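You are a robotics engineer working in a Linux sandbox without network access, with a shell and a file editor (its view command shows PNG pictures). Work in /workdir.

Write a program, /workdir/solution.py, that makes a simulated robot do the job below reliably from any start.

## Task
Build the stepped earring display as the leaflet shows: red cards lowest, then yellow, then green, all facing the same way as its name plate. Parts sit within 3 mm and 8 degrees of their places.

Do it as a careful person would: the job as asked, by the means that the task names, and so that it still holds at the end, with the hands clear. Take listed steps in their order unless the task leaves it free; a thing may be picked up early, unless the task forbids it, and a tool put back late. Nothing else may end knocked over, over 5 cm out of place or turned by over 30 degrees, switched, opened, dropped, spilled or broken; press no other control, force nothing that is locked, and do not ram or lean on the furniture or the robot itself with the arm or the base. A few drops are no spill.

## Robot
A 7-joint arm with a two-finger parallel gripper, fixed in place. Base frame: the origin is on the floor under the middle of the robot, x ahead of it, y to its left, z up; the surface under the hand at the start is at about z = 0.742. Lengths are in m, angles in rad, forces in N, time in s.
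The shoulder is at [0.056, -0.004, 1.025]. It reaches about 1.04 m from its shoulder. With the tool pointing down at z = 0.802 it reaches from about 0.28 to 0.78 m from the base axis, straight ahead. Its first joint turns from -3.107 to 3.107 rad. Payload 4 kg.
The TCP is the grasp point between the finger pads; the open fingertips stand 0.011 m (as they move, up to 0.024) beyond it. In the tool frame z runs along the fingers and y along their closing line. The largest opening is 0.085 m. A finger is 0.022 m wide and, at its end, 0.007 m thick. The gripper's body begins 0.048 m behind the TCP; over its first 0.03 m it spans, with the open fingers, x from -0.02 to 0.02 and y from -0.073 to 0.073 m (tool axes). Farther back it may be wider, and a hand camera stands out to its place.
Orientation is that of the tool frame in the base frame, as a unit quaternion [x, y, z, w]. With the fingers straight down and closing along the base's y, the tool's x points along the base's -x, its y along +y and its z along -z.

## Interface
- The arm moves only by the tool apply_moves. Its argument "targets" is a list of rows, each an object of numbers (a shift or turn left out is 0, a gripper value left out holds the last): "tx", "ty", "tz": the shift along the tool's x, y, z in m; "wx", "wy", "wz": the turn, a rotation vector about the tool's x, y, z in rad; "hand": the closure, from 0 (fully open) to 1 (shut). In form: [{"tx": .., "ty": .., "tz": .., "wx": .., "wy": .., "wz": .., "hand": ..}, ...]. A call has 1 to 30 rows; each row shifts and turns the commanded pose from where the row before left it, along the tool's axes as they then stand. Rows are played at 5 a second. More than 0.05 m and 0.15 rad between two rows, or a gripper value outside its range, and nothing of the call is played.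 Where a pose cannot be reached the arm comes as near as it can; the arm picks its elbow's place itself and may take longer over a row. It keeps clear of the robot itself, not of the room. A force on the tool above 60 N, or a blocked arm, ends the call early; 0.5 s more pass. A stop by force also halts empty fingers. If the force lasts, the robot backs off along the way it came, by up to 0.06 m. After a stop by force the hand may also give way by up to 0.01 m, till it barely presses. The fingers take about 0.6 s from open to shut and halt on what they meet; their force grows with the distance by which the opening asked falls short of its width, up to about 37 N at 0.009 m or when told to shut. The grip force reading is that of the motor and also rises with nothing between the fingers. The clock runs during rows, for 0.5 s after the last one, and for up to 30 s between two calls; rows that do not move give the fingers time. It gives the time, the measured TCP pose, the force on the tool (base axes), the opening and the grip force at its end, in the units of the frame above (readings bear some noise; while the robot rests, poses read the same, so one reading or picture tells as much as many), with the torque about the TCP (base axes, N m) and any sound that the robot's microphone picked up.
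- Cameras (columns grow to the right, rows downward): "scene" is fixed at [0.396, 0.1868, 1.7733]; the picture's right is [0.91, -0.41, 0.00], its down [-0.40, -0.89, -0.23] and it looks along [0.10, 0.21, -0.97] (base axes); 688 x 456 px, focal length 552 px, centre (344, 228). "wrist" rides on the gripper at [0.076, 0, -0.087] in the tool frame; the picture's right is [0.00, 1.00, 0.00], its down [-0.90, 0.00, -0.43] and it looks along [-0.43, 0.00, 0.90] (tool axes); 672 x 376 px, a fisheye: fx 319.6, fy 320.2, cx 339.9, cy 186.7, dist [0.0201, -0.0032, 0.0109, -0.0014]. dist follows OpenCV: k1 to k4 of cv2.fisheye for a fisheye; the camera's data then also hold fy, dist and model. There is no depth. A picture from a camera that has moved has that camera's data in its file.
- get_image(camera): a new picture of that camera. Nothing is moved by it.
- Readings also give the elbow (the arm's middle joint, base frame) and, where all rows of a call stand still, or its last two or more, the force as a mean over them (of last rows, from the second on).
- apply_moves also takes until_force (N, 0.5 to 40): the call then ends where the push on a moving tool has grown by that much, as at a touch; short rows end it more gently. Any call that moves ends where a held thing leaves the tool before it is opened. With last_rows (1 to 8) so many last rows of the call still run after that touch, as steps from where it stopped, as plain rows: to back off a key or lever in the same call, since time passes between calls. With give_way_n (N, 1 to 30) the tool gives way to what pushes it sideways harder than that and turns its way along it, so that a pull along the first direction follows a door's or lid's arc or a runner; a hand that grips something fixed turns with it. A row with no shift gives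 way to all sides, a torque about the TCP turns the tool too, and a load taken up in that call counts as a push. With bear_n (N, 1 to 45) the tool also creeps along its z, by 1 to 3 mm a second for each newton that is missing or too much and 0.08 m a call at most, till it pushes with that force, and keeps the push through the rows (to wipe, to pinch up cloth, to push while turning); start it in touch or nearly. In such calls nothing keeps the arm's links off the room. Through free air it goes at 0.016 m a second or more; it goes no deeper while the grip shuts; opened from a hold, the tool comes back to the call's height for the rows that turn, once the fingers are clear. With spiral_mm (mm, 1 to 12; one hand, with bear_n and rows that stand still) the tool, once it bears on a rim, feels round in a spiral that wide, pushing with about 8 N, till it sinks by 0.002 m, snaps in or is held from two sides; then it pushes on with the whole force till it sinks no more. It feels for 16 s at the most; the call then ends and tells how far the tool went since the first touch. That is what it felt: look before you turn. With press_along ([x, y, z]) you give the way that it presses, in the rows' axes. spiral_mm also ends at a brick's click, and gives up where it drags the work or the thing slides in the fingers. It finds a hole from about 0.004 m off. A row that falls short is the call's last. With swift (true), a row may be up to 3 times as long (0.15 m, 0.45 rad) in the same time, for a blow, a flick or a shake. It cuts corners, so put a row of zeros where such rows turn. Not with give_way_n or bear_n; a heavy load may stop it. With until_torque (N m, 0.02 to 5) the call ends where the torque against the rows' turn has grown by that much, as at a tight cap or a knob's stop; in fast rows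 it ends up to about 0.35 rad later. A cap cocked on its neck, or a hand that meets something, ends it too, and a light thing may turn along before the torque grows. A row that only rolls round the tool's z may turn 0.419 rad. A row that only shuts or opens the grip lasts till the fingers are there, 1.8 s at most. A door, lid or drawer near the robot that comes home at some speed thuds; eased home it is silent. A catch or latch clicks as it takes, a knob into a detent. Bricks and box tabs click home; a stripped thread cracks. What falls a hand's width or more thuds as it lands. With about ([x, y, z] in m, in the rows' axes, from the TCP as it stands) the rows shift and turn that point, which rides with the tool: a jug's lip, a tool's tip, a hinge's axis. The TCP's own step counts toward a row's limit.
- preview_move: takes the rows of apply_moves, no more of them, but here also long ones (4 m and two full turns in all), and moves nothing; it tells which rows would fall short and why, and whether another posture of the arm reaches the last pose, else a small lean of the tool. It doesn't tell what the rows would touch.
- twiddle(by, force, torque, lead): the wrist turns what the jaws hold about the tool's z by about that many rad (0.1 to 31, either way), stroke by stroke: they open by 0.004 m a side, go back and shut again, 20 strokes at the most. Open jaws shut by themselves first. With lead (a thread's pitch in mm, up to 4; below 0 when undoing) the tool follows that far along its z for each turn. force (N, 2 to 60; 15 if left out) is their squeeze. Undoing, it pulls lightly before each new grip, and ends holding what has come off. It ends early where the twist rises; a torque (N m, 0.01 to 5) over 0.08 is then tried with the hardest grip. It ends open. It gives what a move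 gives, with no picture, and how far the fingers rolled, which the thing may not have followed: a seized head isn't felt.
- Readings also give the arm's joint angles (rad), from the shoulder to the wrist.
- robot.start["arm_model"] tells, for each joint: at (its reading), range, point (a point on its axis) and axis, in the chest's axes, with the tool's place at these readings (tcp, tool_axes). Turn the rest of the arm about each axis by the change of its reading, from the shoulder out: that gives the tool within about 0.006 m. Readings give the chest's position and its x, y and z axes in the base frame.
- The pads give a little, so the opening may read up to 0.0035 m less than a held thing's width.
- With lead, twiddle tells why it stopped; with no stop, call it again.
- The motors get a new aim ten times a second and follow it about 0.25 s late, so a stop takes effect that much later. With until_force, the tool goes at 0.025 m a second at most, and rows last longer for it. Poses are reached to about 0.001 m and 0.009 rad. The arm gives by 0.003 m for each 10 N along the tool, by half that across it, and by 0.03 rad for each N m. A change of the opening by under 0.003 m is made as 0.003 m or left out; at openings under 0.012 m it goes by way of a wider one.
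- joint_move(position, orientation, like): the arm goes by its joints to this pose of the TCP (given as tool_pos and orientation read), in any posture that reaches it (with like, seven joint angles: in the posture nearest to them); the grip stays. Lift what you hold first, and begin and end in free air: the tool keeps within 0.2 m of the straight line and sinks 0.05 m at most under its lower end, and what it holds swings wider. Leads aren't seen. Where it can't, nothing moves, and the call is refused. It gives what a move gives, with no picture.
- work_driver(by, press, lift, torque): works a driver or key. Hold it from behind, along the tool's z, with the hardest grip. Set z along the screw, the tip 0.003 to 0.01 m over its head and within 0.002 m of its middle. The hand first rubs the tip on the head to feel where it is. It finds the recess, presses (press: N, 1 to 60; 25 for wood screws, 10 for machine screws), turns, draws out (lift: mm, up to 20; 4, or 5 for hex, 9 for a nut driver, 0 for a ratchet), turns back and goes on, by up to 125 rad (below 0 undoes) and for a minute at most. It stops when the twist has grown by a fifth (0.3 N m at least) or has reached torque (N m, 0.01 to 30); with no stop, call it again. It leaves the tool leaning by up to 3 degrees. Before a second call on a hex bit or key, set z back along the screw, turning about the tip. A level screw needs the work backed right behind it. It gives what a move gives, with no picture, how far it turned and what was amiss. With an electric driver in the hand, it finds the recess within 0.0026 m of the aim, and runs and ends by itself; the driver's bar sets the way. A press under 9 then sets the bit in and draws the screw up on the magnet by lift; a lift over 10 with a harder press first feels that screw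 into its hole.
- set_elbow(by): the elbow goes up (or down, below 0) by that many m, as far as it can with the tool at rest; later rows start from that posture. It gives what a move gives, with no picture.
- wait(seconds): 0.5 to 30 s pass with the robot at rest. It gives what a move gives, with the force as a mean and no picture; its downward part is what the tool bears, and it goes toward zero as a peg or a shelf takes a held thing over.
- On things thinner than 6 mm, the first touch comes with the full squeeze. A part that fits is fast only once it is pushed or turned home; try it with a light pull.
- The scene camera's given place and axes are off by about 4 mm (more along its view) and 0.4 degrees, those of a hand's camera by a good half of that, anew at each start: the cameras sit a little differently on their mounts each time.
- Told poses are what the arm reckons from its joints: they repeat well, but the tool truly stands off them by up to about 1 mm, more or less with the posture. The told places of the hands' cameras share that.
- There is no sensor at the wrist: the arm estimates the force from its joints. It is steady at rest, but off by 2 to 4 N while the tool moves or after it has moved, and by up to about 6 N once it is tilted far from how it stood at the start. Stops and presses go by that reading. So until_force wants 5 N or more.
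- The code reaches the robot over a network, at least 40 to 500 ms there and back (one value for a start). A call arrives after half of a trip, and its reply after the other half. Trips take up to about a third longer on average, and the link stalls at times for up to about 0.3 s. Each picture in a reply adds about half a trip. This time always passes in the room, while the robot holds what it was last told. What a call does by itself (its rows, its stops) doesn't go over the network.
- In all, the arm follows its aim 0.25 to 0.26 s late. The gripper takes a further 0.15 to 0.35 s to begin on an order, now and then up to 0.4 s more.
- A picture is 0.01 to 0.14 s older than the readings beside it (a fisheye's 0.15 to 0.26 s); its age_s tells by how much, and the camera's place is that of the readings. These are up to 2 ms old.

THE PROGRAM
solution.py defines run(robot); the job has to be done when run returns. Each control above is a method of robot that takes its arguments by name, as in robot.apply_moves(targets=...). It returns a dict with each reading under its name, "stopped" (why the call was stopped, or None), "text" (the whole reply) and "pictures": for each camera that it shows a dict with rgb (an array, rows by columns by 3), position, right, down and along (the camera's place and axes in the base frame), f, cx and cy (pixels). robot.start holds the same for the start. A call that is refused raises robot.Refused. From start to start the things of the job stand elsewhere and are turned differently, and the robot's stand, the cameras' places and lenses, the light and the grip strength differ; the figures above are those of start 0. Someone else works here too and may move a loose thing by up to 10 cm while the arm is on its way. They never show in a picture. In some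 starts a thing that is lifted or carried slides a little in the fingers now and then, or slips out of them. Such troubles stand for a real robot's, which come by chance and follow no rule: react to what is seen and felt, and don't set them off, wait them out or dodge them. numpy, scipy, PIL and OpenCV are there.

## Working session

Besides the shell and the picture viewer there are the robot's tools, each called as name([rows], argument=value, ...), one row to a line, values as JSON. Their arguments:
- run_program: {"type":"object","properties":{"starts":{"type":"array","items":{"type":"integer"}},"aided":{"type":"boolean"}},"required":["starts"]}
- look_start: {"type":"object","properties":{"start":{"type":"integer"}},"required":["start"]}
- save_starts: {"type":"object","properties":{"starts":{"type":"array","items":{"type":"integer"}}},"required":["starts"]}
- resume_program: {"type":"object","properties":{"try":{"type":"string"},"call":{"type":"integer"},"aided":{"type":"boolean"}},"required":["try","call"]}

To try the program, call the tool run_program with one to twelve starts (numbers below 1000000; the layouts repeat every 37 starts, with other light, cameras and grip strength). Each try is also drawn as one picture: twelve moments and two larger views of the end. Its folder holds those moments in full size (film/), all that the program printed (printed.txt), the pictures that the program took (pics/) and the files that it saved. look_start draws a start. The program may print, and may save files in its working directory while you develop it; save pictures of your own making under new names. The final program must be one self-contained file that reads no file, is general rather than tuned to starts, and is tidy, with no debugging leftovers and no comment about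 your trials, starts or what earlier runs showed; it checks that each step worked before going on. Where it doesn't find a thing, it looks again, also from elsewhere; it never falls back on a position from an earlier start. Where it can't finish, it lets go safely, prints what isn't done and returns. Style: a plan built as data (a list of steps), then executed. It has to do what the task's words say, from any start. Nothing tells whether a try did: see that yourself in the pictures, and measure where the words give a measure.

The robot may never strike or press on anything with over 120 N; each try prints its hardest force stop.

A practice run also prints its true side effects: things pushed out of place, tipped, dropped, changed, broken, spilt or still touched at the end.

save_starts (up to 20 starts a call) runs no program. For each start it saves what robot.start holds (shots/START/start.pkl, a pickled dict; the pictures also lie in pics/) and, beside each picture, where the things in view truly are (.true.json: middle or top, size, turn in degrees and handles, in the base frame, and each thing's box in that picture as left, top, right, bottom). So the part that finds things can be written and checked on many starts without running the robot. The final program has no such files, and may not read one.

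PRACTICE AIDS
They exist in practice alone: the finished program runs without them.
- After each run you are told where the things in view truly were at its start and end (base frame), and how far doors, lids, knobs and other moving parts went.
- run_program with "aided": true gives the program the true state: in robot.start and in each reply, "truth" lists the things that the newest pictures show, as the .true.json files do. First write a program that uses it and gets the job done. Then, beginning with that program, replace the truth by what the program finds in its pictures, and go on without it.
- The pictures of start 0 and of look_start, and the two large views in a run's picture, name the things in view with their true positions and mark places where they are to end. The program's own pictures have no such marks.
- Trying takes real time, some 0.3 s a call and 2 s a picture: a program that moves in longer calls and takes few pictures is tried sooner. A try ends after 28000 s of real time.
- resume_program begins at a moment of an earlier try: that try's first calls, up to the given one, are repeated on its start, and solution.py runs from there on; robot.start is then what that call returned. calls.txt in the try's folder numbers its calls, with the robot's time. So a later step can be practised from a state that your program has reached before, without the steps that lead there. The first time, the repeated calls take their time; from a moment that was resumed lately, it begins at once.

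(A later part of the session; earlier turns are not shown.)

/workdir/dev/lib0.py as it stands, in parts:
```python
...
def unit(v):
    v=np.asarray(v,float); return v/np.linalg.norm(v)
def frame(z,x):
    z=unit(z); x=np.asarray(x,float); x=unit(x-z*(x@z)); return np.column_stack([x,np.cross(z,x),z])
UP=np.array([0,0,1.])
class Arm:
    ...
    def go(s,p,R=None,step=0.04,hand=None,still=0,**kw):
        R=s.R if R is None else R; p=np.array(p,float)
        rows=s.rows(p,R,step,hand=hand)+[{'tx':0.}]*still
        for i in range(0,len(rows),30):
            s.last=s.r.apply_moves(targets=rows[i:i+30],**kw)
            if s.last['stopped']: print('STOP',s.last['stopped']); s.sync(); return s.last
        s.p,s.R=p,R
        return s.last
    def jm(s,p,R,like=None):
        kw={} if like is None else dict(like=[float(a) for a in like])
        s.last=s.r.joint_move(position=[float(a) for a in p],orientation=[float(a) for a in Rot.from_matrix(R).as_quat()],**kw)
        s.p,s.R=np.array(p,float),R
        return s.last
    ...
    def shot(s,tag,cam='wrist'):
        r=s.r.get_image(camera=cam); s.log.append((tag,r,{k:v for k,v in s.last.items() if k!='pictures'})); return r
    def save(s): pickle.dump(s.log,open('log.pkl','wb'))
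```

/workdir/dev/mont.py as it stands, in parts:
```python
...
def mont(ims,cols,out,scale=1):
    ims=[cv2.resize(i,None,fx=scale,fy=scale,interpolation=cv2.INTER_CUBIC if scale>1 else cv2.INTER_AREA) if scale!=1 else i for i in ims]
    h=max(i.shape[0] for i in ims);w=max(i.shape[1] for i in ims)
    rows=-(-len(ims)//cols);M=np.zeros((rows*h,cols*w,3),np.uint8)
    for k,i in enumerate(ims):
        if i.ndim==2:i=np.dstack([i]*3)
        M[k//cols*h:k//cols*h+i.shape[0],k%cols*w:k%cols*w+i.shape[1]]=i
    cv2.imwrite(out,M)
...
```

run_program(starts=[0], aided=true)

```text
start 0: the program ran to its end; ended at 138 s after 116 calls; force stops 0; side effects: none; picture: runs/004_start0/film.png
truly, at the start (base frame, m): display base middle [0.555, 0.46, 0.757], turned -54.0 degrees; short post middle [0.704, 0.218, 0.764], turned -154.0 degrees; short post middle [0.588, 0.194, 0.764], turned -165.0 degrees; tall post middle [0.798, 0.185, 0.779], turned 25.0 degrees; tall post middle [0.72, 0.341, 0.779], turned -138.0 degrees; card rail middle [0.344, 0.337, 0.75], turned -55.0 degrees; card rail middle [0.448, 0.292, 0.75], turned -55.0 degrees; card rail middle [0.45, 0.39, 0.75], turned -57.0 degrees; red earring card middle [0.321, 0.613, 0.777], turned -54.0 degrees; red earring card middle [0.27, 0.48, 0.777], turned -54.0 degrees; red earring card middle [0.414, 0.587, 0.777], turned -54.0 degrees; yellow earring card middle [0.224, 0.541, 0.777], turned -54.0 degrees; yellow earring card middle [0.366, 0.552, 0.777], turned -54.0 degrees; yellow earring card middle [0.417, 0.684, 0.777], turned -54.0 degrees; green earring card middle [0.273, 0.577, 0.777], turned -54.0 degrees; green earring card middle [0.369, 0.648, 0.777],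 turned -54.0 degrees
truly, at the end (base frame, m): display base middle [0.555, 0.46, 0.757], turned -54.0 degrees; short post middle [0.704, 0.218, 0.764], turned -154.0 degrees; short post middle [0.588, 0.194, 0.764], turned -165.0 degrees; tall post middle [0.798, 0.185, 0.779], turned 25.0 degrees; tall post middle [0.72, 0.341, 0.779], turned -138.0 degrees; card rail middle [0.344, 0.337, 0.75], turned -55.0 degrees; card rail middle [0.448, 0.292, 0.75], turned -55.0 degrees; card rail middle [0.45, 0.39, 0.75], turned -57.0 degrees; red earring card middle [0.321, 0.613, 0.777], turned -54.0 degrees; red earring card middle [0.27, 0.48, 0.777], turned -54.0 degrees; red earring card middle [0.414, 0.587, 0.777], turned -54.0 degrees; yellow earring card middle [0.224, 0.541, 0.777], turned -54.0 degrees; yellow earring card middle [0.366, 0.552, 0.777], turned -54.0 degrees; yellow earring card middle [0.417, 0.684, 0.777], turned -54.0 degrees; green earring card middle [0.273, 0.577, 0.777], turned -54.0 degrees; green earring card middle [0.369, 0.648, 0.777], turned -54.0 degrees
[1.55 4.84 0.76]
cal [-0.28 -0.84  0.1 ] [ 2.4 -0.  -1.3] [-1.0, -2.1, 1.7] 0.0852 [-0.41 -0.64  0.18] [ 0.23  1.51 -3.56]
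cal [-0.13 -1.22 -0.19] [-0.1  2.  -0.1] [0.0, -1.7, 0.3] 0.0852 [-0.16 -0.98 -0.39] [-0.66  1.79 -1.14]
cal [-0.04 -0.38  0.  ] [ 0.9 -1.7 -4.6] [-1.1, -1.9, 0.2] 0.0852 [ 0.02 -0.32 -0.17] [ 0.52 -1.24 -5.78]
cal [-0.24 -0.83  0.38] [ 0.5  1.3 -2.9] [0.4, -1.2, -0.3] 0.0852 [-0.04 -0.28  0.37] [-0.89  1.5  -2.62]
cal [-0.05 -0.1  -0.12] [-1.8  0.9 -1.8] [-0.3, -1.9, -1.2] 0.0852 [-0.01 -0.14 -0.28] [-2.98  0.52 -4.32]
cal [-0.29 -0.67  0.78] [ 0.   0.  -4.5] [-0.5, -0.6, -0.5] 0.0852 [-0.38 -0.33  0.54] [-2.37  0.12 -4.98]
cal [-0.64 -0.84  0.18] [-0.9 -1.8 -4.5] [0.3, -1.6, 0.3] 0.0852 [-0.56 -0.83  0.44] [-2.42  0.12 -4.44]
post [-0.56 -0.7  -0.6 ] [ 1.3  3.9 -1.5] [-0.7, -3.7, -1.1] 0.0852 [-0.59 -0.2  -0.59] [-0.01  3.72 -3.52]
post [-0.6  -0.43 -0.29] [ 2.9 -0.9 -1.2] [-1.1, -2.1, 0.2] 0.0852 [-0.91 -0.34 -0.17] [ 1.94 -1.11 -3.81]
post [-0.59 -0.95 -0.34] [1.4 2.7 0.6] [-0.1, -3.0, 0.2] 0.0852 [-0.76 -1.08 -0.3 ] [ 0.55  1.71 -2.88]
post [-0.39 -0.81  0.14] [2.7 2.9 1.8] [-1.0, -2.2, 0.5] 0.0852 [-0.46 -1.32 -0.09] [ 1.01  2.18 -1.98]
fing0.0 [-0.82 -0.6  -0.7 ] [-3.1  3.2 -4.4] [-1.1, -0.5, -0.2] 0.0852 [-1.11 -0.45 -0.14] [-1.82  2.92 -4.67]
fing0.2 [-0.82 -0.5  -0.7 ] [-3.1  3.2 -4.4] [-1.0, -0.4, -0.2] 0.0681 [-1.11 -0.45 -0.14] [-1.82  2.92 -4.67]
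fing0.4 [-0.82 -0.5  -0.7 ] [-3.1  3.2 -4.4] [-0.9, -0.5, -0.2] 0.0513 [-1.11 -0.45 -0.14] [-1.82  2.92 -4.67]
fing0.6 [-0.82 -0.5  -0.7 ] [-3.1  3.2 -4.4] [-1.0, -0.4, -0.3] 0.0339 [-1.11 -0.45 -0.14] [-1.82  2.92 -4.67]
fing0.7 [-0.82 -0.5  -0.7 ] [-3.1  3.2 -4.4] [-1.0, -0.4, -0.2] 0.0252 [-1.11 -0.46 -0.14] [-1.87  2.92 -4.65]
fing0.8 [-0.82 -0.5  -0.7 ] [-3.1  3.2 -4.4] [-0.9, -0.4, -0.2] 0.0171 [-1.11 -0.45 -0.14] [-1.8   2.92 -4.63]
fing0.9 [-0.82 -0.5  -0.7 ] [-3.1  3.2 -4.4] [-1.0, -0.4, -0.1] 0.0084 [-1.11 -0.45 -0.14] [-1.82  2.92 -4.67]
fing1.0 [-0.82 -0.5  -0.7 ] [-3.1  3.2 -4.4] [-1.0, -0.5, -0.2] 0.0 [-1.11 -0.45 -0.14] [-1.82  2.92 -4.67]
card [ 0.33 -0.16  0.88] [ 1.9  0.6 -1.9] [0.2, -2.5, 0.4] 0.0852 [ 0.18 -0.14  0.98] [ 1.44  1.24 -4.56]
card [0.62 0.21 1.58] [-3.1  0.8 -1.3] [0.0, -2.2, -0.7] 0.0852 [0.58 0.3  1.61] [-4.07  0.64 -5.41]
card [0.28 0.55 1.18] [ 0.1  2.4 -1.8] [-1.2, -2.3, 1.2] 0.0852 [0.76 0.76 1.03] [-0.31  3.45 -2.96]
card [ 15.21 -19.69   0.98] [-419.4 -305.1 1288.4] [-0.6, -2.6, 0.8] 0.0852 [ 15.6  -20.27   1.13] [-417.65 -302.4  1287.91]
```

```bash
cd /workdir; cat $(ls -d runs/* | tail -1)/printed.txt; ls runs
```

```text
x [-0.26  0.07 -0.1 ] [-1.8 -3.6 -0. ] [0.9, -1.9, -1.3] 0.0852 [-0.06  0.36 -0.28] [-2.26 -3.26 -1.37]
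xw [-0.36  0.07 -0.1 ] [-1.8 -3.6 -0. ] [1.0, -2.0, -1.3] 0.0852 [-0.09  0.35 -0.28] [-2.23 -3.13 -1.23]
xw [-0.36  0.07 -0.1 ] [-1.8 -3.6 -0. ] [1.0, -1.9, -1.3] 0.0852 [-0.09  0.35 -0.26] [-2.18 -3.09 -1.23]
xw [-0.36  0.07 -0.1 ] [-1.8 -3.6 -0. ] [1.0, -1.9, -1.3] 0.0852 [-0.09  0.35 -0.26] [-2.18 -3.09 -1.23]
x [-0.48 -0.51 -0.1 ] [ 1.8 -0.9  1.8] [-1.6, -0.9, 0.3] 0.0852 [ 0.13 -0.83 -0.18] [-1.3  -2.29 -1.39]
xw [-0.38 -0.41 -0.2 ] [-1.8 -3.6 -0. ] [-1.6, -1.0, 0.6] 0.0852 [-0.11 -0.41 -0.26] [-2.13 -3.07 -1.32]
xw [-0.38 -0.41 -0.2 ] [-1.8 -3.6 -0. ] [-1.6, -1.0, 0.6] 0.0852 [-0.11 -0.41 -0.17] [-2.1  -3.11 -1.32]
xw [-0.38 -0.41 -0.2 ] [-1.8 -3.6 -0. ] [-1.8, -1.0, 0.6] 0.0852 [-0.11 -0.41 -0.17] [-2.1  -3.11 -1.32]
dx [-0.68 -0.41 -0.2 ] [-1.8 -3.6 -0. ] [-1.7, -1.1, 0.6] 0.0852
dx [-0.98 -0.41 -0.2 ] [-1.8 -3.6 -0. ] [-1.6, -1.0, 0.5] 0.0852
dx [ 0.32  0.19 -0.5 ] [-1.8 -3.6 -0. ] [-1.3, -1.5, 0.4] 0.0852
dx [-0.08  0.19 -0.5 ] [-1.8 -3.6 -0. ] [-1.3, -1.5, 0.4] 0.0852
dx [-0.38  0.19 -0.5 ] [-1.8 -3.6 -0. ] [-1.3, -1.5, 0.5] 0.0852
dx [ 0.42 -0.41  0.  ] [-1.8 -3.6 -0. ] [-1.1, -1.5, 0.3] 0.0852
dx [-0.08 -0.41 -0.2 ] [-1.8 -3.6 -0. ] [-1.2, -1.4, 0.4] 0.0852
dx [-0.38 -0.41 -0.1 ] [-1.8 -3.6 -0. ] [-1.3, -1.3, 0.5] 0.0852
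dy [-0.38 -0.71 -0.2 ] [-1.8 -3.6 -0. ] [-1.2, -1.4, 0.4] 0.0852
dy [-0.38 -1.01 -0.2 ] [-1.8 -3.6 -0. ] [-1.2, -1.4, 0.4] 0.0852
dy [ 0.12 -0.21  0.  ] [-1.8 -3.6 -0. ] [-0.2, -1.5, -0.3] 0.0852
dy [ 0.02 -0.61 -0.1 ] [-1.8 -3.6 -0. ] [-0.2, -1.5, -0.2] 0.0852
dy [ 0.02 -0.81  0.  ] [-1.8 -3.6 -0. ] [-0.1, -1.4, -0.3] 0.0852
dy [ 0.02 -1.11  0.  ] [-1.8 -3.6 -0. ] [-0.2, -1.5, -0.3] 0.0852
dy [ 0.32 -0.41 -0.3 ] [-1.8 -3.6 -0. ] [-0.3, -2.6, 0.4] 0.0852
dy [ 0.32 -0.71 -0.3 ] [-1.8 -3.6 -0. ] [-0.2, -2.6, 0.4] 0.0852
dw [ 0.32 -0.71 -0.2 ] [-1.8 -3.6 -2. ] [-0.3, -2.6, 0.3] 0.0852
dw [ 0.32 -0.71 -0.2 ] [-1.8 -3.6 -4. ] [-0.4, -2.6, 0.3] 0.0852
dw [ 0.32 -0.71 -0.3 ] [-1.8 -3.6 -6. ] [-0.3, -2.6, 0.3] 0.0852
dw [ 0.32 -0.71 -0.2 ] [-1.8 -3.6  0.9] [0.0, -2.3, 0.7] 0.0852
dw [ 0.32 -0.71 -0.2 ] [-1.8 -3.6 -1.1] [-0.1, -2.2, 0.8] 0.0852
dw [ 0.32 -0.71 -0.2 ] [-1.8 -3.6 -3.1] [0.0, -2.2, 0.8] 0.0852
dw [ 0.32 -0.71 -0.2 ] [-1.8 -3.6 -5.1] [0.0, -2.2, 0.8] 0.0852
dw [ 0.32 -0.71 -0.2 ] [-1.8 -3.6  1.9] [0.1, -2.1, 0.9] 0.0852
-dw [ 0.32 -0.61 -0.2 ] [-1.8 -3.6  3.9] [0.1, -2.1, 0.8] 0.0852
-dw [ 0.22 -0.61 -0.2 ] [-1.8 -3.6 -3.1] [0.2, -1.3, 0.9] 0.0852
-dw [ 0.32 -0.61 -0.2 ] [-1.8 -3.6 -1.1] [0.2, -1.3, 0.8] 0.0852
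-dw [ 0.32 -0.61 -0.2 ] [-1.8 -3.6  0.9] [0.3, -1.2, 0.8] 0.0852
-dw [ 0.32 -0.61 -0.2 ] [-1.8 -3.6  2.9] [0.2, -1.4, 0.8] 0.0852
-dw [ 0.32 -0.61 -0.2 ] [-1.8 -3.6  4.9] [0.2, -1.2, 0.9] 0.0852
-dw [ 0.32 -0.61 -0.2 ] [-1.8 -3.6 -2. ] [0.4, -1.3, 0.7] 0.0852
-dw [ 0.32 -0.61 -0.2 ] [-1.8 -3.6 -0. ] [0.4, -1.3, 0.8] 0.0852
cal [ 0.08 -0.41 -0.08] [-1.8 -3.6 -0. ] [0.1, -1.3, 0.2] 0.0852 [-0.14 -0.21  0.15] [-2.12 -3.15 -1.36]
cal [-0.16 -0.17 -0.08] [-4.1 -1.7  0.9] [-1.2, -2.0, 0.7] 0.0852 [-0.05  0.08  0.23] [-3.7  -0.62  0.34]
cal [-0.45 -0.32 -0.08] [ 3.1 -3.2 -1.9] [-0.6, -0.1, 0.7] 0.0852 [-0.62 -0.2  -0.02] [ 1.82 -2.66 -4.03]
cal [ 0.12 -0.96  0.52] [ 2.6 -3.  -1.5] [0.7, -1.5, 0.3] 0.0852 [-0.08 -0.91  0.48] [ 2.67 -4.17 -4.72]
cal [ 0.17 -0.55  0.12] [-4.5  0.   1.8] [-0.3, 0.0, -0.5] 0.0852 [-0.2  -0.76  0.28] [-4.3   0.14 -0.35]
cal [ 0.06 -0.72 -0.22] [-1.8  0.9 -0. ] [0.6, -2.5, 0.0] 0.0852 [ 0.08 -1.1  -0.24] [-2.04  0.65 -1.68]
cal [ 0.29 -0.65  0.18] [ 0.  0. -0.] [-0.8, -1.7, -1.0] 0.0852 [-0.03 -0.94  0.16] [-1.87  0.72 -2.25]
cal [-0.15 -0.62  0.18] [ 0.  0. -0.] [0.7, -0.2, -0.3] 0.0852 [ 0.   -1.27  0.18] [-1.93  0.57 -1.22]
cal [-0.68 -1.2   0.01] [2.9 4.5 3.4] [0.8, -1.5, -0.1] 0.0852 [-0.59 -1.37  0.17] [1.55 4.84 0.76]
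cal [-0.28 -0.84  0.1 ] [ 2.4 -0.  -1.3] [-1.0, -2.1, 1.7] 0.0852 [-0.41 -0.64  0.18] [ 0.23  1.51 -3.56]
cal [-0.13 -1.22 -0.19] [-0.1  2.  -0.1] [0.0, -1.7, 0.3] 0.0852 [-0.16 -0.98 -0.39] [-0.66  1.79 -1.14]
cal [-0.04 -0.38  0.  ] [ 0.9 -1.7 -4.6] [-1.1, -1.9, 0.2] 0.0852 [ 0.02 -0.32 -0.17] [ 0.52 -1.24 -5.78]
cal [-0.24 -0.83  0.38] [ 0.5  1.3 -2.9] [0.4, -1.2, -0.3] 0.0852 [-0.04 -0.28  0.37] [-0.89  1.5  -2.62]
cal [-0.05 -0.1  -0.12] [-1.8  0.9 -1.8] [-0.3, -1.9, -1.2] 0.0852 [-0.01 -0.14 -0.28] [-2.98  0.52 -4.32]
cal [-0.29 -0.67  0.78] [ 0.   0.  -4.5] [-0.5, -0.6, -0.5] 0.0852 [-0.38 -0.33  0.54] [-2.37  0.12 -4.98]
cal [-0.64 -0.84  0.18] [-0.9 -1.8 -4.5] [0.3, -1.6, 0.3] 0.0852 [-0.56 -0.83  0.44] [-2.42  0.12 -4.44]
post [-0.56 -0.7  -0.6 ] [ 1.3  3.9 -1.5] [-0.7, -3.7, -1.1] 0.0852 [-0.59 -0.2  -0.59] [-0.01  3.72 -3.52]
post [-0.6  -0.43 -0.29] [ 2.9 -0.9 -1.2] [-1.1, -2.1, 0.2] 0.0852 [-0.91 -0.34 -0.17] [ 1.94 -1.11 -3.81]
post [-0.59 -0.95 -0.34] [1.4 2.7 0.6] [-0.1, -3.0, 0.2] 0.0852 [-0.76 -1.08 -0.3 ] [ 0.55  1.71 -2.88]
post [-0.39 -0.81  0.14] [2.7 2.9 1.8] [-1.0, -2.2, 0.5] 0.0852 [-0.46 -1.32 -0.09] [ 1.01  2.18 -1.98]
fing0.0 [-0.82 -0.6  -0.7 ] [-3.1  3.2 -4.4] [-1.1, -0.5, -0.2] 0.0852 [-1.11 -0.45 -0.14] [-1.82  2.92 -4.67]
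fing0.2 [-0.82 -0.5  -0.7 ] [-3.1  3.2 -4.4] [-1.0, -0.4, -0.2] 0.0681 [-1.11 -0.45 -0.14] [-1.82  2.92 -4.67]
fing0.4 [-0.82 -0.5  -0.7 ] [-3.1  3.2 -4.4] [-0.9, -0.5, -0.2] 0.0513 [-1.11 -0.45 -0.14] [-1.82  2.92 -4.67]
fing0.6 [-0.82 -0.5  -0.7 ] [-3.1  3.2 -4.4] [-1.0, -0.4, -0.3] 0.0339 [-1.11 -0.45 -0.14] [-1.82  2.92 -4.67]
fing0.7 [-0.82 -0.5  -0.7 ] [-3.1  3.2 -4.4] [-1.0, -0.4, -0.2] 0.0252 [-1.11 -0.46 -0.14] [-1.87  2.92 -4.65]
fing0.8 [-0.82 -0.5  -0.7 ] [-3.1  3.2 -4.4] [-0.9, -0.4, -0.2] 0.0171 [-1.11 -0.45 -0.14] [-1.8   2.92 -4.63]
fing0.9 [-0.82 -0.5  -0.7 ] [-3.1  3.2 -4.4] [-1.0, -0.4, -0.1] 0.0084 [-1.11 -0.45 -0.14] [-1.82  2.92 -4.67]
fing1.0 [-0.82 -0.5  -0.7 ] [-3.1  3.2 -4.4] [-1.0, -0.5, -0.2] 0.0 [-1.11 -0.45 -0.14] [-1.82  2.92 -4.67]
card [ 0.33 -0.16  0.88] [ 1.9  0.6 -1.9] [0.2, -2.5, 0.4] 0.0852 [ 0.18 -0.14  0.98] [ 1.44  1.24 -4.56]
card [0.62 0.21 1.58] [-3.1  0.8 -1.3] [0.0, -2.2, -0.7] 0.0852 [0.58 0.3  1.61] [-4.07  0.64 -5.41]
card [0.28 0.55 1.18] [ 0.1  2.4 -1.8] [-1.2, -2.3, 1.2] 0.0852 [0.76 0.76 1.03] [-0.31  3.45 -2.96]
card [ 15.21 -19.69   0.98] [-419.4 -305.1 1288.4] [-0.6, -2.6, 0.8] 0.0852 [ 15.6  -20.27   1.13] [-417.65 -302.4  1287.91]
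003_start0
004_start0
```

```bash
mkdir -p /workdir/src; cd /workdir; cat > dev/v0.py <<'E'
import numpy as np, cv2, pickle
from scipy.spatial.transform import Rotation as Rot
class View:
    def __init__(s,p):
        s.im=p['rgb'].astype(np.float32);s.p0=np.array(p['position']);s.R0=Rot.from_matrix(np.column_stack([p['right'],p['down'],p['along']])).as_matrix()
        s.f=np.array([p['f'],p.get('fy',p['f'])]);s.c=np.array([p['cx'],p['cy']]);s.k=p.get('dist');s.p=s.p0;s.R=s.R0
    def project(s,P):
        q=(P-s.p)@s.R
        if s.k is None: return q[...,:2]/q[...,2:]*s.f+s.c
        r=np.hypot(q[...,0],q[...,1])+1e-12;t=np.arctan2(r,q[...,2]);t2=t*t
        d=t*(1+t2*(s.k[0]+t2*(s.k[1]+t2*(s.k[2]+t2*s.k[3]))))
        return q[...,:2]*(d/r)[...,None]*s.f+s.c
    def ortho(s,o,a,b,ra,rb,res):
        A,B=np.meshgrid(np.arange(ra[0],ra[1],res),np.arange(rb[0],rb[1],res))
        uv=s.project(o+A[...,None]*a+B[...,None]*b).astype(np.float32)
        return np.clip(cv2.remap(s.im,uv[...,0],uv[...,1],cv2.INTER_CUBIC),0,255).astype(np.uint8)[:,:,::-1].copy()
E
python3 - <<'E'
import sys;sys.path.insert(0,'dev')
from v0 import *;from mont import mont
L=pickle.load(open('runs/004_start0/log.pkl','rb'));print(L[-1][2]['joint angles'])
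L3=pickle.load(open('runs/003_start0/log.pkl','rb'))
V=[View(r['pictures']['wrist']) for t,r,l in L if t=='cal']
a=np.radians(-54);u=np.array([np.cos(a),np.sin(a),0]);n=np.array([-u[1],u[0],0])
def grid(im,ra,rb,res):
    for x in np.arange(np.ceil(ra[0]*100),ra[1]*100): 
        c=int(round((x/100-ra[0])/res));cv2.line(im,(c,0),(c,8),(0,255,255));cv2.putText(im,'%d'%x,(c-8,20),0,.35,(0,255,255))
        for y in np.arange(np.ceil(rb[0]*100),rb[1]*100):
            r=int(round((y/100-rb[0])/res));cv2.circle(im,(c,r),1,(255,255,255));
    return im
ra,rb=(-.14,.14),(-.09,.15)
im=grid(V[14].ortho(np.array([.555,.46,.758]),u,-n,ra,rb,.0003),ra,rb,.0003)
g=lambda tag,k:[r['pictures']['wrist']['rgb'][:,:,::-1] for t,r,l in L3 if t==tag][k]
z=lambda im:cv2.resize(im,None,fx=4,fy=4,interpolation=cv2.INTER_CUBIC)
side=np.vstack([np.hstack([z(g('pins',0)[140:240,290:390]),z(g('post',1)[155:255,290:390])]),np.hstack([z(g('rail',1)[120:220,170:270]),z(g('cards',3)[135:235,290:390])])])
cv2.imwrite('pics/a.png',np.hstack([im[:800],side]))
mont([r['pictures']['wrist']['rgb'][180:,140:540,::-1] for t,r,l in L if t.startswith('fing')],4,'pics/b.png',1)
E
```

```text
[1.911, 0.976, 1.361, 1.635, -1.075, 0.991, -3.061]
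```

View /workdir/pics/a.png

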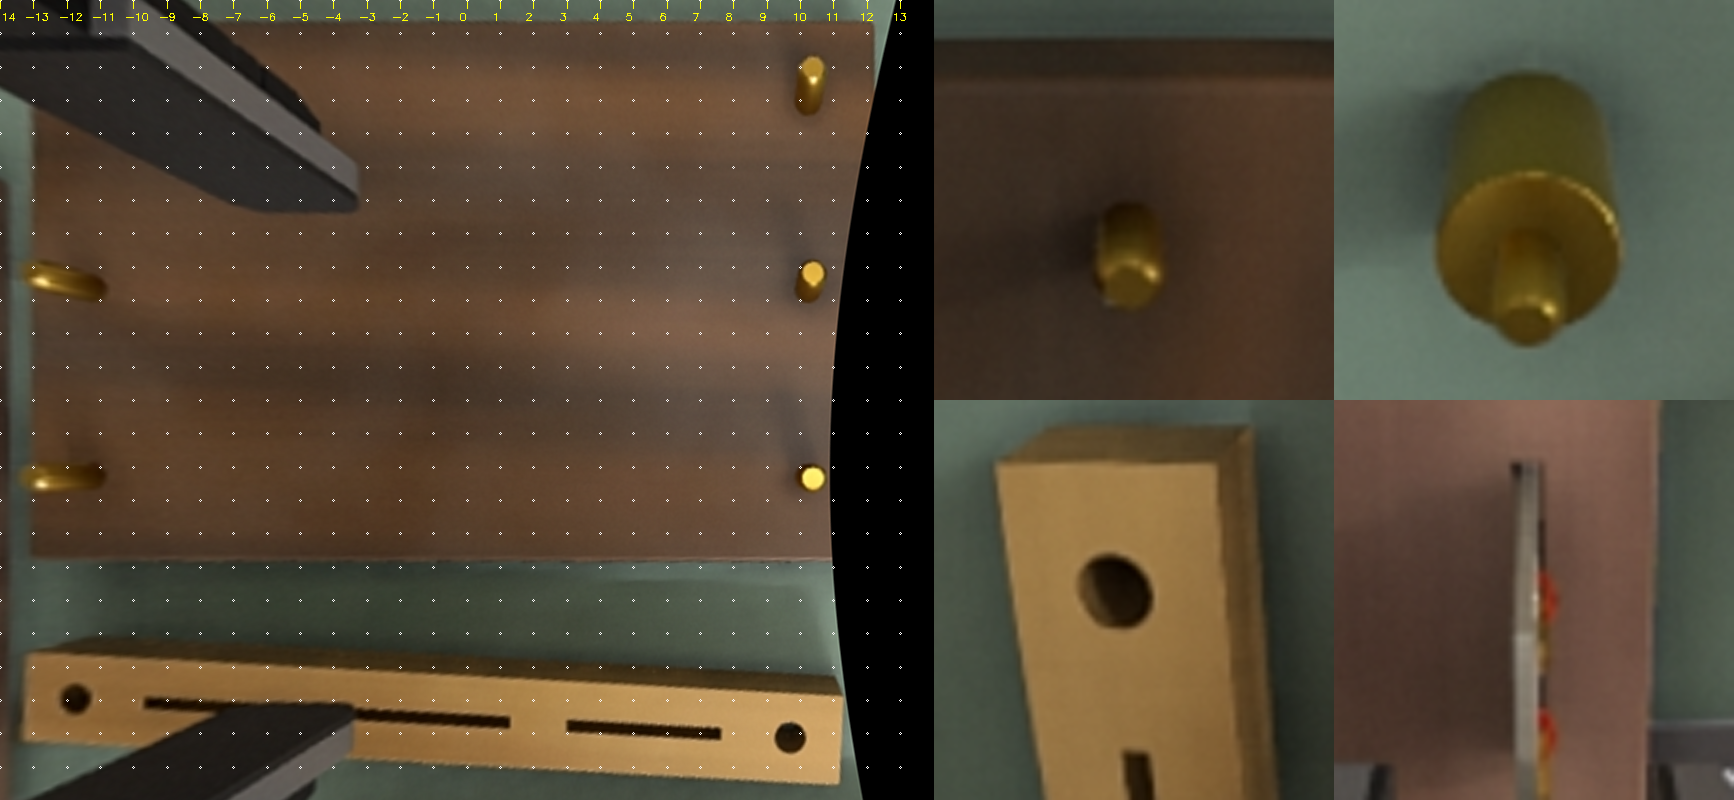

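View /workdir/pics/b.png

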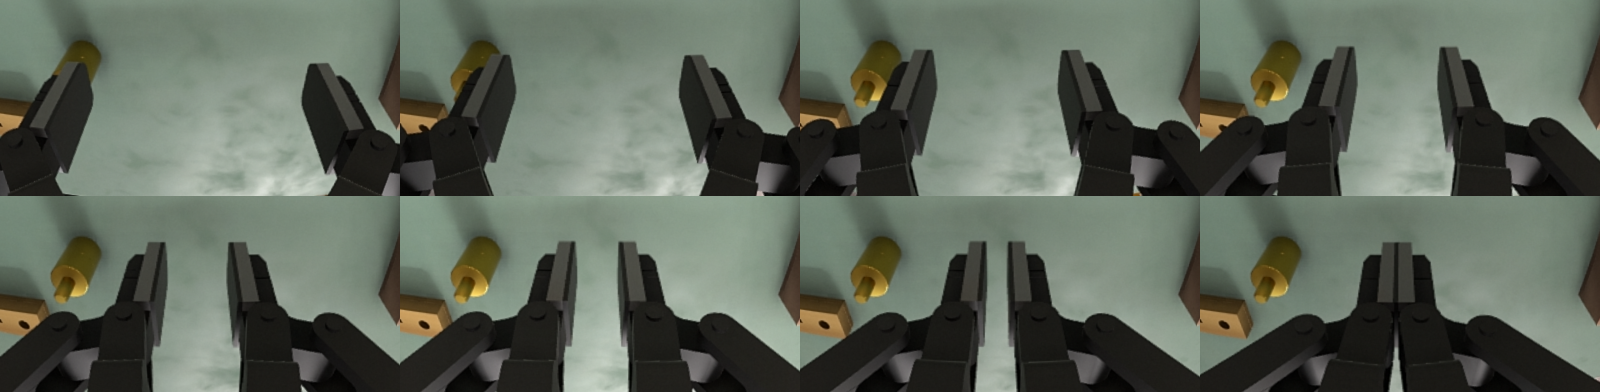

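```bash
cd /workdir; cat dev/lib0.py > solution.py; cat >> solution.py <<'E'
def run(robot):
    A=Arm(robot); rec=[]
    rng=np.random.default_rng(0)
    def rep(tag):
        w=robot.get_image(camera='wrist')['pictures']['wrist']
        rec.append((tag,A.p.copy(),A.R.copy(),A.last['tool_pos'],A.last['orientation'],w['position'],np.column_stack([w['right'],w['down'],w['along']]),A.last['joint angles'],A.last['t']))
    u=unit([.6,-.8,0])
    A.jm(np.array([.45,.35,.95]),frame(-UP,u),[.7,.5,0,1.4,0,1.3,-1.5]);rep('jm')
    for i in range(8): A.go(A.p+[0.0003,0,0],still=2);rep('dx')
    for i in range(8): A.go(A.p-[0.0003,0,0],still=2);rep('-dx')
    for i in range(6): A.go(A.p+[0.0003,0,.005*(-1)**i],still=2);rep('dxz')
    for i in range(10): A.go(A.p+rng.uniform(-.01,.01,3),still=2);rep('rand')
    for i in range(5): A.go(A.p-[0,0,.0073],still=2,step=.002,until_force=10);rep('down')
    for i in range(3): A.go(A.p,still=3);rep('still')
    for i in range(8): A.go(A.p,Rot.from_rotvec([0,0,.002]).as_matrix()@A.R,still=2);rep('dw')
    for i in range(8): A.go(A.p,Rot.from_rotvec([0,0,-.002]).as_matrix()@A.R,still=2);rep('-dw')
    for i in range(10): A.go(A.p,Rot.from_rotvec(rng.uniform(-.1,.1,3)).as_matrix()@A.R,still=2);rep('rw')
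    for i in range(6): A.go(A.p+(-1)**i*.2*u,still=2);rep('far')
    pickle.dump(rec,open('rec.pkl','wb'))
E
```

```text
(no output)
```

run_program(starts=[0], aided=true)

```text
start 0: the program ran to its end; ended at 124 s after 146 calls; force stops 0; side effects: none; picture: runs/005_start0/film.png
truly, at the start (base frame, m): display base middle [0.555, 0.46, 0.757], turned -54.0 degrees; short post middle [0.704, 0.218, 0.764], turned -154.0 degrees; short post middle [0.588, 0.194, 0.764], turned -165.0 degrees; tall post middle [0.798, 0.185, 0.779], turned 25.0 degrees; tall post middle [0.72, 0.341, 0.779], turned -138.0 degrees; card rail middle [0.344, 0.337, 0.75], turned -55.0 degrees; card rail middle [0.448, 0.292, 0.75], turned -55.0 degrees; card rail middle [0.45, 0.39, 0.75], turned -57.0 degrees; red earring card middle [0.321, 0.613, 0.777], turned -54.0 degrees; red earring card middle [0.27, 0.48, 0.777], turned -54.0 degrees; red earring card middle [0.414, 0.587, 0.777], turned -54.0 degrees; yellow earring card middle [0.224, 0.541, 0.777], turned -54.0 degrees; yellow earring card middle [0.366, 0.552, 0.777], turned -54.0 degrees; yellow earring card middle [0.417, 0.684, 0.777], turned -54.0 degrees; green earring card middle [0.273, 0.577, 0.777], turned -54.0 degrees; green earring card middle [0.369, 0.648, 0.777], turned -54.0 degrees
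truly, at the end (base frame, m): display base middle [0.555, 0.46, 0.757], turned -54.0 degrees; short post middle [0.704, 0.218, 0.764], turned -154.0 degrees; short post middle [0.588, 0.194, 0.764], turned -165.0 degrees; tall post middle [0.798, 0.185, 0.779], turned 25.0 degrees; tall post middle [0.72, 0.341, 0.779], turned -138.0 degrees; card rail middle [0.344, 0.337, 0.75], turned -55.0 degrees; card rail middle [0.448, 0.292, 0.75], turned -55.0 degrees; card rail middle [0.45, 0.39, 0.75], turned -57.0 degrees; red earring card middle [0.321, 0.613, 0.777], turned -54.0 degrees; red earring card middle [0.27, 0.48, 0.777], turned -54.0 degrees; red earring card middle [0.414, 0.587, 0.777], turned -54.0 degrees; yellow earring card middle [0.224, 0.541, 0.777], turned -54.0 degrees; yellow earring card middle [0.366, 0.552, 0.777], turned -54.0 degrees; yellow earring card middle [0.417, 0.684, 0.777], turned -54.0 degrees; green earring card middle [0.273, 0.577, 0.777], turned -54.0 degrees; green earring card middle [0.369, 0.648, 0.777], turned -54.0 degrees
```

```bash
cd /workdir; python3 - <<'E'
import pickle,numpy as np,glob
from scipy.spatial.transform import Rotation as Rot
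np.set_printoptions(precision=2,suppress=True,linewidth=200,floatmode='fixed')
rec=pickle.load(open(sorted(glob.glob('runs/*/rec.pkl'))[-1],'rb'))
M=Rot.from_matrix([Rot.from_quat(r[4]).as_matrix().T@r[6] for r in rec]).mean().as_matrix()
Rs=[Rot.from_matrix(r[6]@M.T).as_matrix() for r in rec]
t=np.mean([R.T@(r[5]-r[3]) for r,R in zip(rec,Rs)],0)
print(M*1000,t*1000)
for r,R in zip(rec,Rs):
    p=r[5]-R@t
    print(r[0],'err',(p-r[1])*1000,'read-cam',(r[3]-p)*1000,'frac',(p*1000)%1,'w',Rot.from_matrix(R@r[2].T).as_rotvec()*1000, Rot.from_matrix(R).as_euler('xyz',degrees=True) if 'w' in r[0] and r[0]!='down' else '')
E
```

```text
[[  -2.65 -902.82 -430.01]
 [1000.00   -2.93   -0.01]
 [  -1.26 -430.01  902.82]] [ 74.71  -1.12 -88.00]
jm err [-0.09  0.09 -0.28] read-cam [-0.31  0.01  0.18] frac [0.91 0.09 0.72] w [0.07 0.28 2.34] 
dx err [-0.39  0.09 -0.18] read-cam [-0.21 -0.19  0.08] frac [0.91 0.09 0.82] w [0.17 0.22 2.46] 
dx err [-0.69 -0.01 -0.18] read-cam [-0.21 -0.09  0.08] frac [0.91 0.99 0.82] w [0.12 0.27 2.49] 
dx err [-0.18 -0.54 -0.10] read-cam [-0.02  0.14  0.00] frac [0.72 0.46 0.90] w [-0.14  0.05  2.61] 
dx err [-0.48 -0.52  0.00] read-cam [-0.02  0.12 -0.00] frac [0.72 0.48 0.00] w [ 0.05 -0.04  2.65] 
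dx err [-0.77 -0.63 -0.00] read-cam [-0.03  0.23  0.00] frac [0.73 0.37 1.00] w [ 0.00 -0.08  2.64] 
dx err [ 0.19  0.07 -0.09] read-cam [ 0.11 -0.07 -0.11] frac [0.99 0.07 0.91] w [-0.22  0.55  2.37] 
dx err [-0.10  0.08  0.02] read-cam [ 0.10 -0.08 -0.12] frac [1.00 0.08 0.02] w [-0.03  0.41  2.39] 
dx err [-0.40  0.08  0.02] read-cam [ 0.10  0.02 -0.12] frac [0.00 0.08 0.02] w [-0.03  0.37  2.37] 
-dx err [-0.10  0.08  0.02] read-cam [ 0.10 -0.08 -0.12] frac [1.00 0.08 0.02] w [-0.07  0.41  2.40] 
-dx err [0.20 0.08 0.02] read-cam [ 0.10  0.02 -0.12] frac [1.00 0.08 0.02] w [-0.07  0.41  2.40] 
-dx err [0.50 0.08 0.02] read-cam [ 0.10  0.02 -0.12] frac [1.00 0.08 0.02] w [-0.03  0.41  2.39] 
-dx err [-0.39 -0.42  0.01] read-cam [ 0.09  0.12 -0.01] frac [0.81 0.58 0.01] w [0.02 0.24 2.47] 
-dx err [-0.09 -0.42  0.01] read-cam [ 0.09  0.12 -0.11] frac [0.81 0.58 0.01] w [-0.01  0.28  2.47] 
-dx err [ 0.20 -0.43  0.01] read-cam [ 0.10  0.13 -0.11] frac [0.80 0.57 0.01] w [-0.06  0.32  2.50] 
-dx err [-0.45 -0.09 -0.19] read-cam [-0.05  0.19  0.39] frac [0.85 0.91 0.81] w [ 0.22 -0.08  2.33] 
-dx err [-0.07 -0.11 -0.29] read-cam [-0.03  0.21  0.39] frac [0.93 0.89 0.71] w [0.05 0.11 2.33] 
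dxz err [-0.30 -0.21  0.03] read-cam [-0.00  0.11 -0.13] frac [0.00 0.79 0.03] w [0.28 0.17 2.68] 
dxz err [-0.39 -0.10  0.13] read-cam [ 0.09 -0.10 -0.13] frac [0.21 0.90 0.13] w [0.23 0.33 2.39] 
dxz err [-0.67 -0.11 -0.09] read-cam [ 0.17  0.01 -0.01] frac [0.23 0.89 0.91] w [0.02 0.17 2.29] 
dxz err [-0.52 -0.01 -0.17] read-cam [0.12 0.01 0.17] frac [0.68 0.99 0.83] w [0.14 0.50 2.58] 
dxz err [ 0.12 -0.51 -0.18] read-cam [-0.12  0.11  0.58] frac [0.62 0.49 0.82] w [0.23 0.06 2.60] 
dxz err [-0.41 -0.31  0.33] read-cam [ 0.11 -0.19 -0.13] frac [0.39 0.69 0.33] w [0.11 0.48 2.52] 
rand err [-0.52 -0.12  0.29] read-cam [-0.12 -0.18 -0.21] frac [0.02 0.28 0.11] w [-0.18  0.34  2.16] 
rand err [ 0.05 -0.36 -0.05] read-cam [0.08 0.30 0.28] frac [0.92 0.30 0.02] w [0.26 0.15 2.45] 
rand err [-0.16 -0.70  0.18] read-cam [-0.14 -0.05 -0.03] frac [0.84 0.55 0.13] w [-0.24  0.88  2.65] 
rand err [0.03 0.03 0.22] read-cam [-0.03  0.10 -0.02] frac [0.73 0.60 0.22] w [0.17 0.14 2.30] 
rand err [-0.21 -0.35  0.21] read-cam [ 0.06 -0.09  0.19] frac [0.64 0.89 0.81] w [ 0.16 -0.12  2.45] 
rand err [-0.35 -0.35  0.27] read-cam [-0.12  0.14  0.01] frac [0.02 0.16 0.69] w [-0.11 -0.04  2.78] 
rand err [-0.01 -0.15  0.52] read-cam [-0.05 -0.21 -0.11] frac [0.35 0.81 0.51] w [ 0.13 -0.01  2.14] 
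rand err [ 0.48 -0.78  0.18] read-cam [-0.12  0.11  0.28] frac [0.32 0.59 0.12] w [0.15 0.14 2.45] 
rand err [-0.22 -0.25 -0.07] read-cam [-0.03 -0.09  0.39] frac [0.93 0.79 0.81] w [0.07 0.11 2.29] 
rand err [-0.35 -0.76  0.13] read-cam [ 0.18  0.10 -0.32] frac [0.42 1.00 0.02] w [0.08 0.26 2.20] 
down err [-0.04 -0.49  0.01] read-cam [-0.12  0.03 -0.20] frac [0.72 0.27 0.60] w [-0.23  0.21  2.27] 
down err [ 0.01 -0.29  0.13] read-cam [-0.18  0.14 -0.02] frac [0.78 0.46 0.42] w [-0.17  0.57  2.55] 
down err [-0.06 -0.21  0.21] read-cam [-0.10  0.05  0.21] frac [0.70 0.55 0.19] w [-0.21  0.10  2.77] 
down err [-0.04 -0.05  0.43] read-cam [0.37 0.00 0.28] frac [0.73 0.70 0.12] w [0.05 0.30 2.12] 
down err [ 0.14 -0.26  0.53] read-cam [-0.01  0.01 -0.02] frac [0.91 0.49 0.92] w [0.10 0.27 2.42] 
still err [ 0.03 -0.27  0.43] read-cam [-0.00  0.02 -0.02] frac [0.80 0.48 0.82] w [0.02 0.35 2.45] 
still err [ 0.04 -0.27  0.43] read-cam [-0.01  0.01 -0.02] frac [0.81 0.49 0.82] w [0.07 0.31 2.42] 
still err [ 0.03 -0.27  0.43] read-cam [-0.00  0.01 -0.02] frac [0.80 0.49 0.82] w [0.07 0.35 2.44] 
dw err [ 0.04 -0.27  0.43] read-cam [-0.01  0.01 -0.02] frac [0.81 0.49 0.82] w [0.07 0.31 0.42] [179.99   0.01 -52.99]
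dw err [ 0.04 -0.27  0.43] read-cam [-0.01  0.01 -0.02] frac [0.81 0.49 0.82] w [ 0.07  0.31 -1.58] [179.99   0.01 -52.99]
dw err [ 0.04 -0.27  0.43] read-cam [-0.01  0.01 -0.02] frac [0.81 0.49 0.82] w [ 0.07  0.31 -3.58] [179.99   0.01 -52.99]
dw err [ 0.07 -0.18  0.40] read-cam [-0.04 -0.07  0.01] frac [0.84 0.57 0.79] w [-0.21 -0.05  2.96] [179.99  -0.01 -52.50]
dw err [ 0.06 -0.19  0.40] read-cam [-0.03 -0.07  0.01] frac [0.83 0.57 0.79] w [-0.21 -0.05  1.03] [179.99  -0.01 -52.50]
dw err [ 0.06 -0.19  0.40] read-cam [-0.03 -0.07  0.01] frac [0.83 0.57 0.79] w [-0.21 -0.05 -0.97] [179.99  -0.01 -52.50]
dw err [ 0.06 -0.19  0.40] read-cam [-0.03 -0.07  0.01] frac [0.83 0.57 0.79] w [-0.21 -0.00 -2.95] [179.99  -0.01 -52.50]
dw err [ 0.06 -0.19  0.40] read-cam [-0.03 -0.07  0.01] frac [0.83 0.57 0.79] w [-0.21 -0.05 -4.97] [179.99  -0.01 -52.50]
-dw err [ 0.06 -0.19  0.40] read-cam [-0.03 -0.07  0.01] frac [0.83 0.57 0.79] w [-0.21 -0.05 -2.97] [179.99  -0.01 -52.50]
-dw err [ 0.06 -0.19  0.40] read-cam [-0.03 -0.07  0.01] frac [0.83 0.57 0.79] w [-0.21 -0.00 -0.95] [179.99  -0.01 -52.50]
-dw err [ 0.06 -0.19  0.40] read-cam [-0.03 -0.07  0.01] frac [0.83 0.57 0.79] w [-0.21 -0.05  1.03] [179.99  -0.01 -52.50]
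-dw err [ 0.06 -0.19  0.40] read-cam [-0.03 -0.07  0.01] frac [0.83 0.57 0.79] w [-0.21 -0.00  3.05] [179.99  -0.01 -52.50]
-dw err [ 0.06 -0.19  0.40] read-cam [-0.03 -0.07  0.01] frac [0.83 0.57 0.79] w [-0.21 -0.00  4.98] [179.99  -0.01 -52.50]
-dw err [-0.06 -0.10  0.41] read-cam [ 0.09 -0.16  0.00] frac [0.71 0.66 0.80] w [-0.19  0.15 -1.44] [179.99  -0.00 -52.98]
-dw err [-0.07 -0.10  0.41] read-cam [ 0.10 -0.16 -0.00] frac [0.70 0.66 0.80] w [-0.16  0.20  0.64] [179.99  -0.00 -52.98]
-dw err [-0.06 -0.09  0.41] read-cam [ 0.09 -0.16  0.00] frac [0.71 0.66 0.80] w [-0.13  0.11  2.63] [179.99  -0.00 -52.98]
rw err [-0.23 -0.43  0.38] read-cam [-0.04 -0.03 -0.17] frac [0.54 0.33 0.77] w [-4.03 -1.85  2.84] [-177.76    0.80  -57.13]
rw err [ 0.08 -0.82  0.83] read-cam [-0.05  0.17 -0.12] frac [0.85 0.93 0.22] w [-2.02 -1.57  0.03] [-176.62    3.22  -59.42]
rw err [ 0.01 -0.62  0.82] read-cam [ 0.12  0.07 -0.11] frac [0.78 0.13 0.21] w [ 1.42 -3.73 -0.14] [179.74   5.59 -54.74]
rw err [-0.32 -0.42  0.92] read-cam [-0.05  0.27 -0.31] frac [0.45 0.33 0.31] w [ 0.53 -4.82  3.43] [178.17   4.64 -56.72]
rw err [-0.03 -0.32  0.71] read-cam [ 0.06 -0.03 -0.10] frac [0.74 0.43 0.10] w [-1.40  0.42 -1.24] [-179.99    4.62  -58.08]
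rw err [-0.29 -0.01  0.58] read-cam [ 0.12 -0.04  0.23] frac [0.48 0.74 0.97] w [-1.96 -4.84 -2.69] [-174.68    6.48  -56.22]
rw err [-0.42 -0.11 -0.28] read-cam [ 0.15 -0.04  0.09] frac [0.35 0.64 0.11] w [ 3.73 -0.94 -1.04] [179.43   5.17 -53.44]
rw err [-0.53 -0.39  0.40] read-cam [-0.04 -0.27 -0.19] frac [0.24 0.37 0.79] w [-2.92 -0.06  1.45] [173.91   4.81 -58.84]
rw err [ 0.43 -0.44  0.41] read-cam [-0.20  0.08 -0.10] frac [0.20 0.32 0.80] w [0.05 1.32 4.60] [176.41   1.33 -59.09]
rw err [ 0.12 -0.34  0.54] read-cam [-0.09 -0.02 -0.13] frac [0.89 0.42 0.93] w [-0.90  3.23  3.23] [-179.39    2.86  -64.16]
far err [ 0.24 -0.43  0.95] read-cam [-0.31 -0.22 -0.04] frac [0.01 0.32 0.34] w [-2.39 -2.20  2.35] 
far err [-0.29 -0.03  0.36] read-cam [ 0.12  0.17 -0.05] frac [0.48 0.73 0.75] w [-2.38 -1.81  2.27] 
far err [-0.47 -0.33  0.96] read-cam [ 0.20 -0.23 -0.24] frac [0.30 0.43 0.34] w [-2.42 -1.93  2.18] 
far err [-0.33  0.10  0.96] read-cam [ 0.06 -0.05 -0.05] frac [0.44 0.85 0.35] w [-2.29 -1.96  1.69] 
far err [-0.63 -0.25  0.22] read-cam [-0.04 -0.00 -0.11] frac [0.14 0.50 0.61] w [-2.78 -2.19  2.00] 
far err [-0.40 -0.12  0.67] read-cam [-0.07  0.17  0.14] frac [0.37 0.63 0.06] w [-2.30 -1.82  2.42] 
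```

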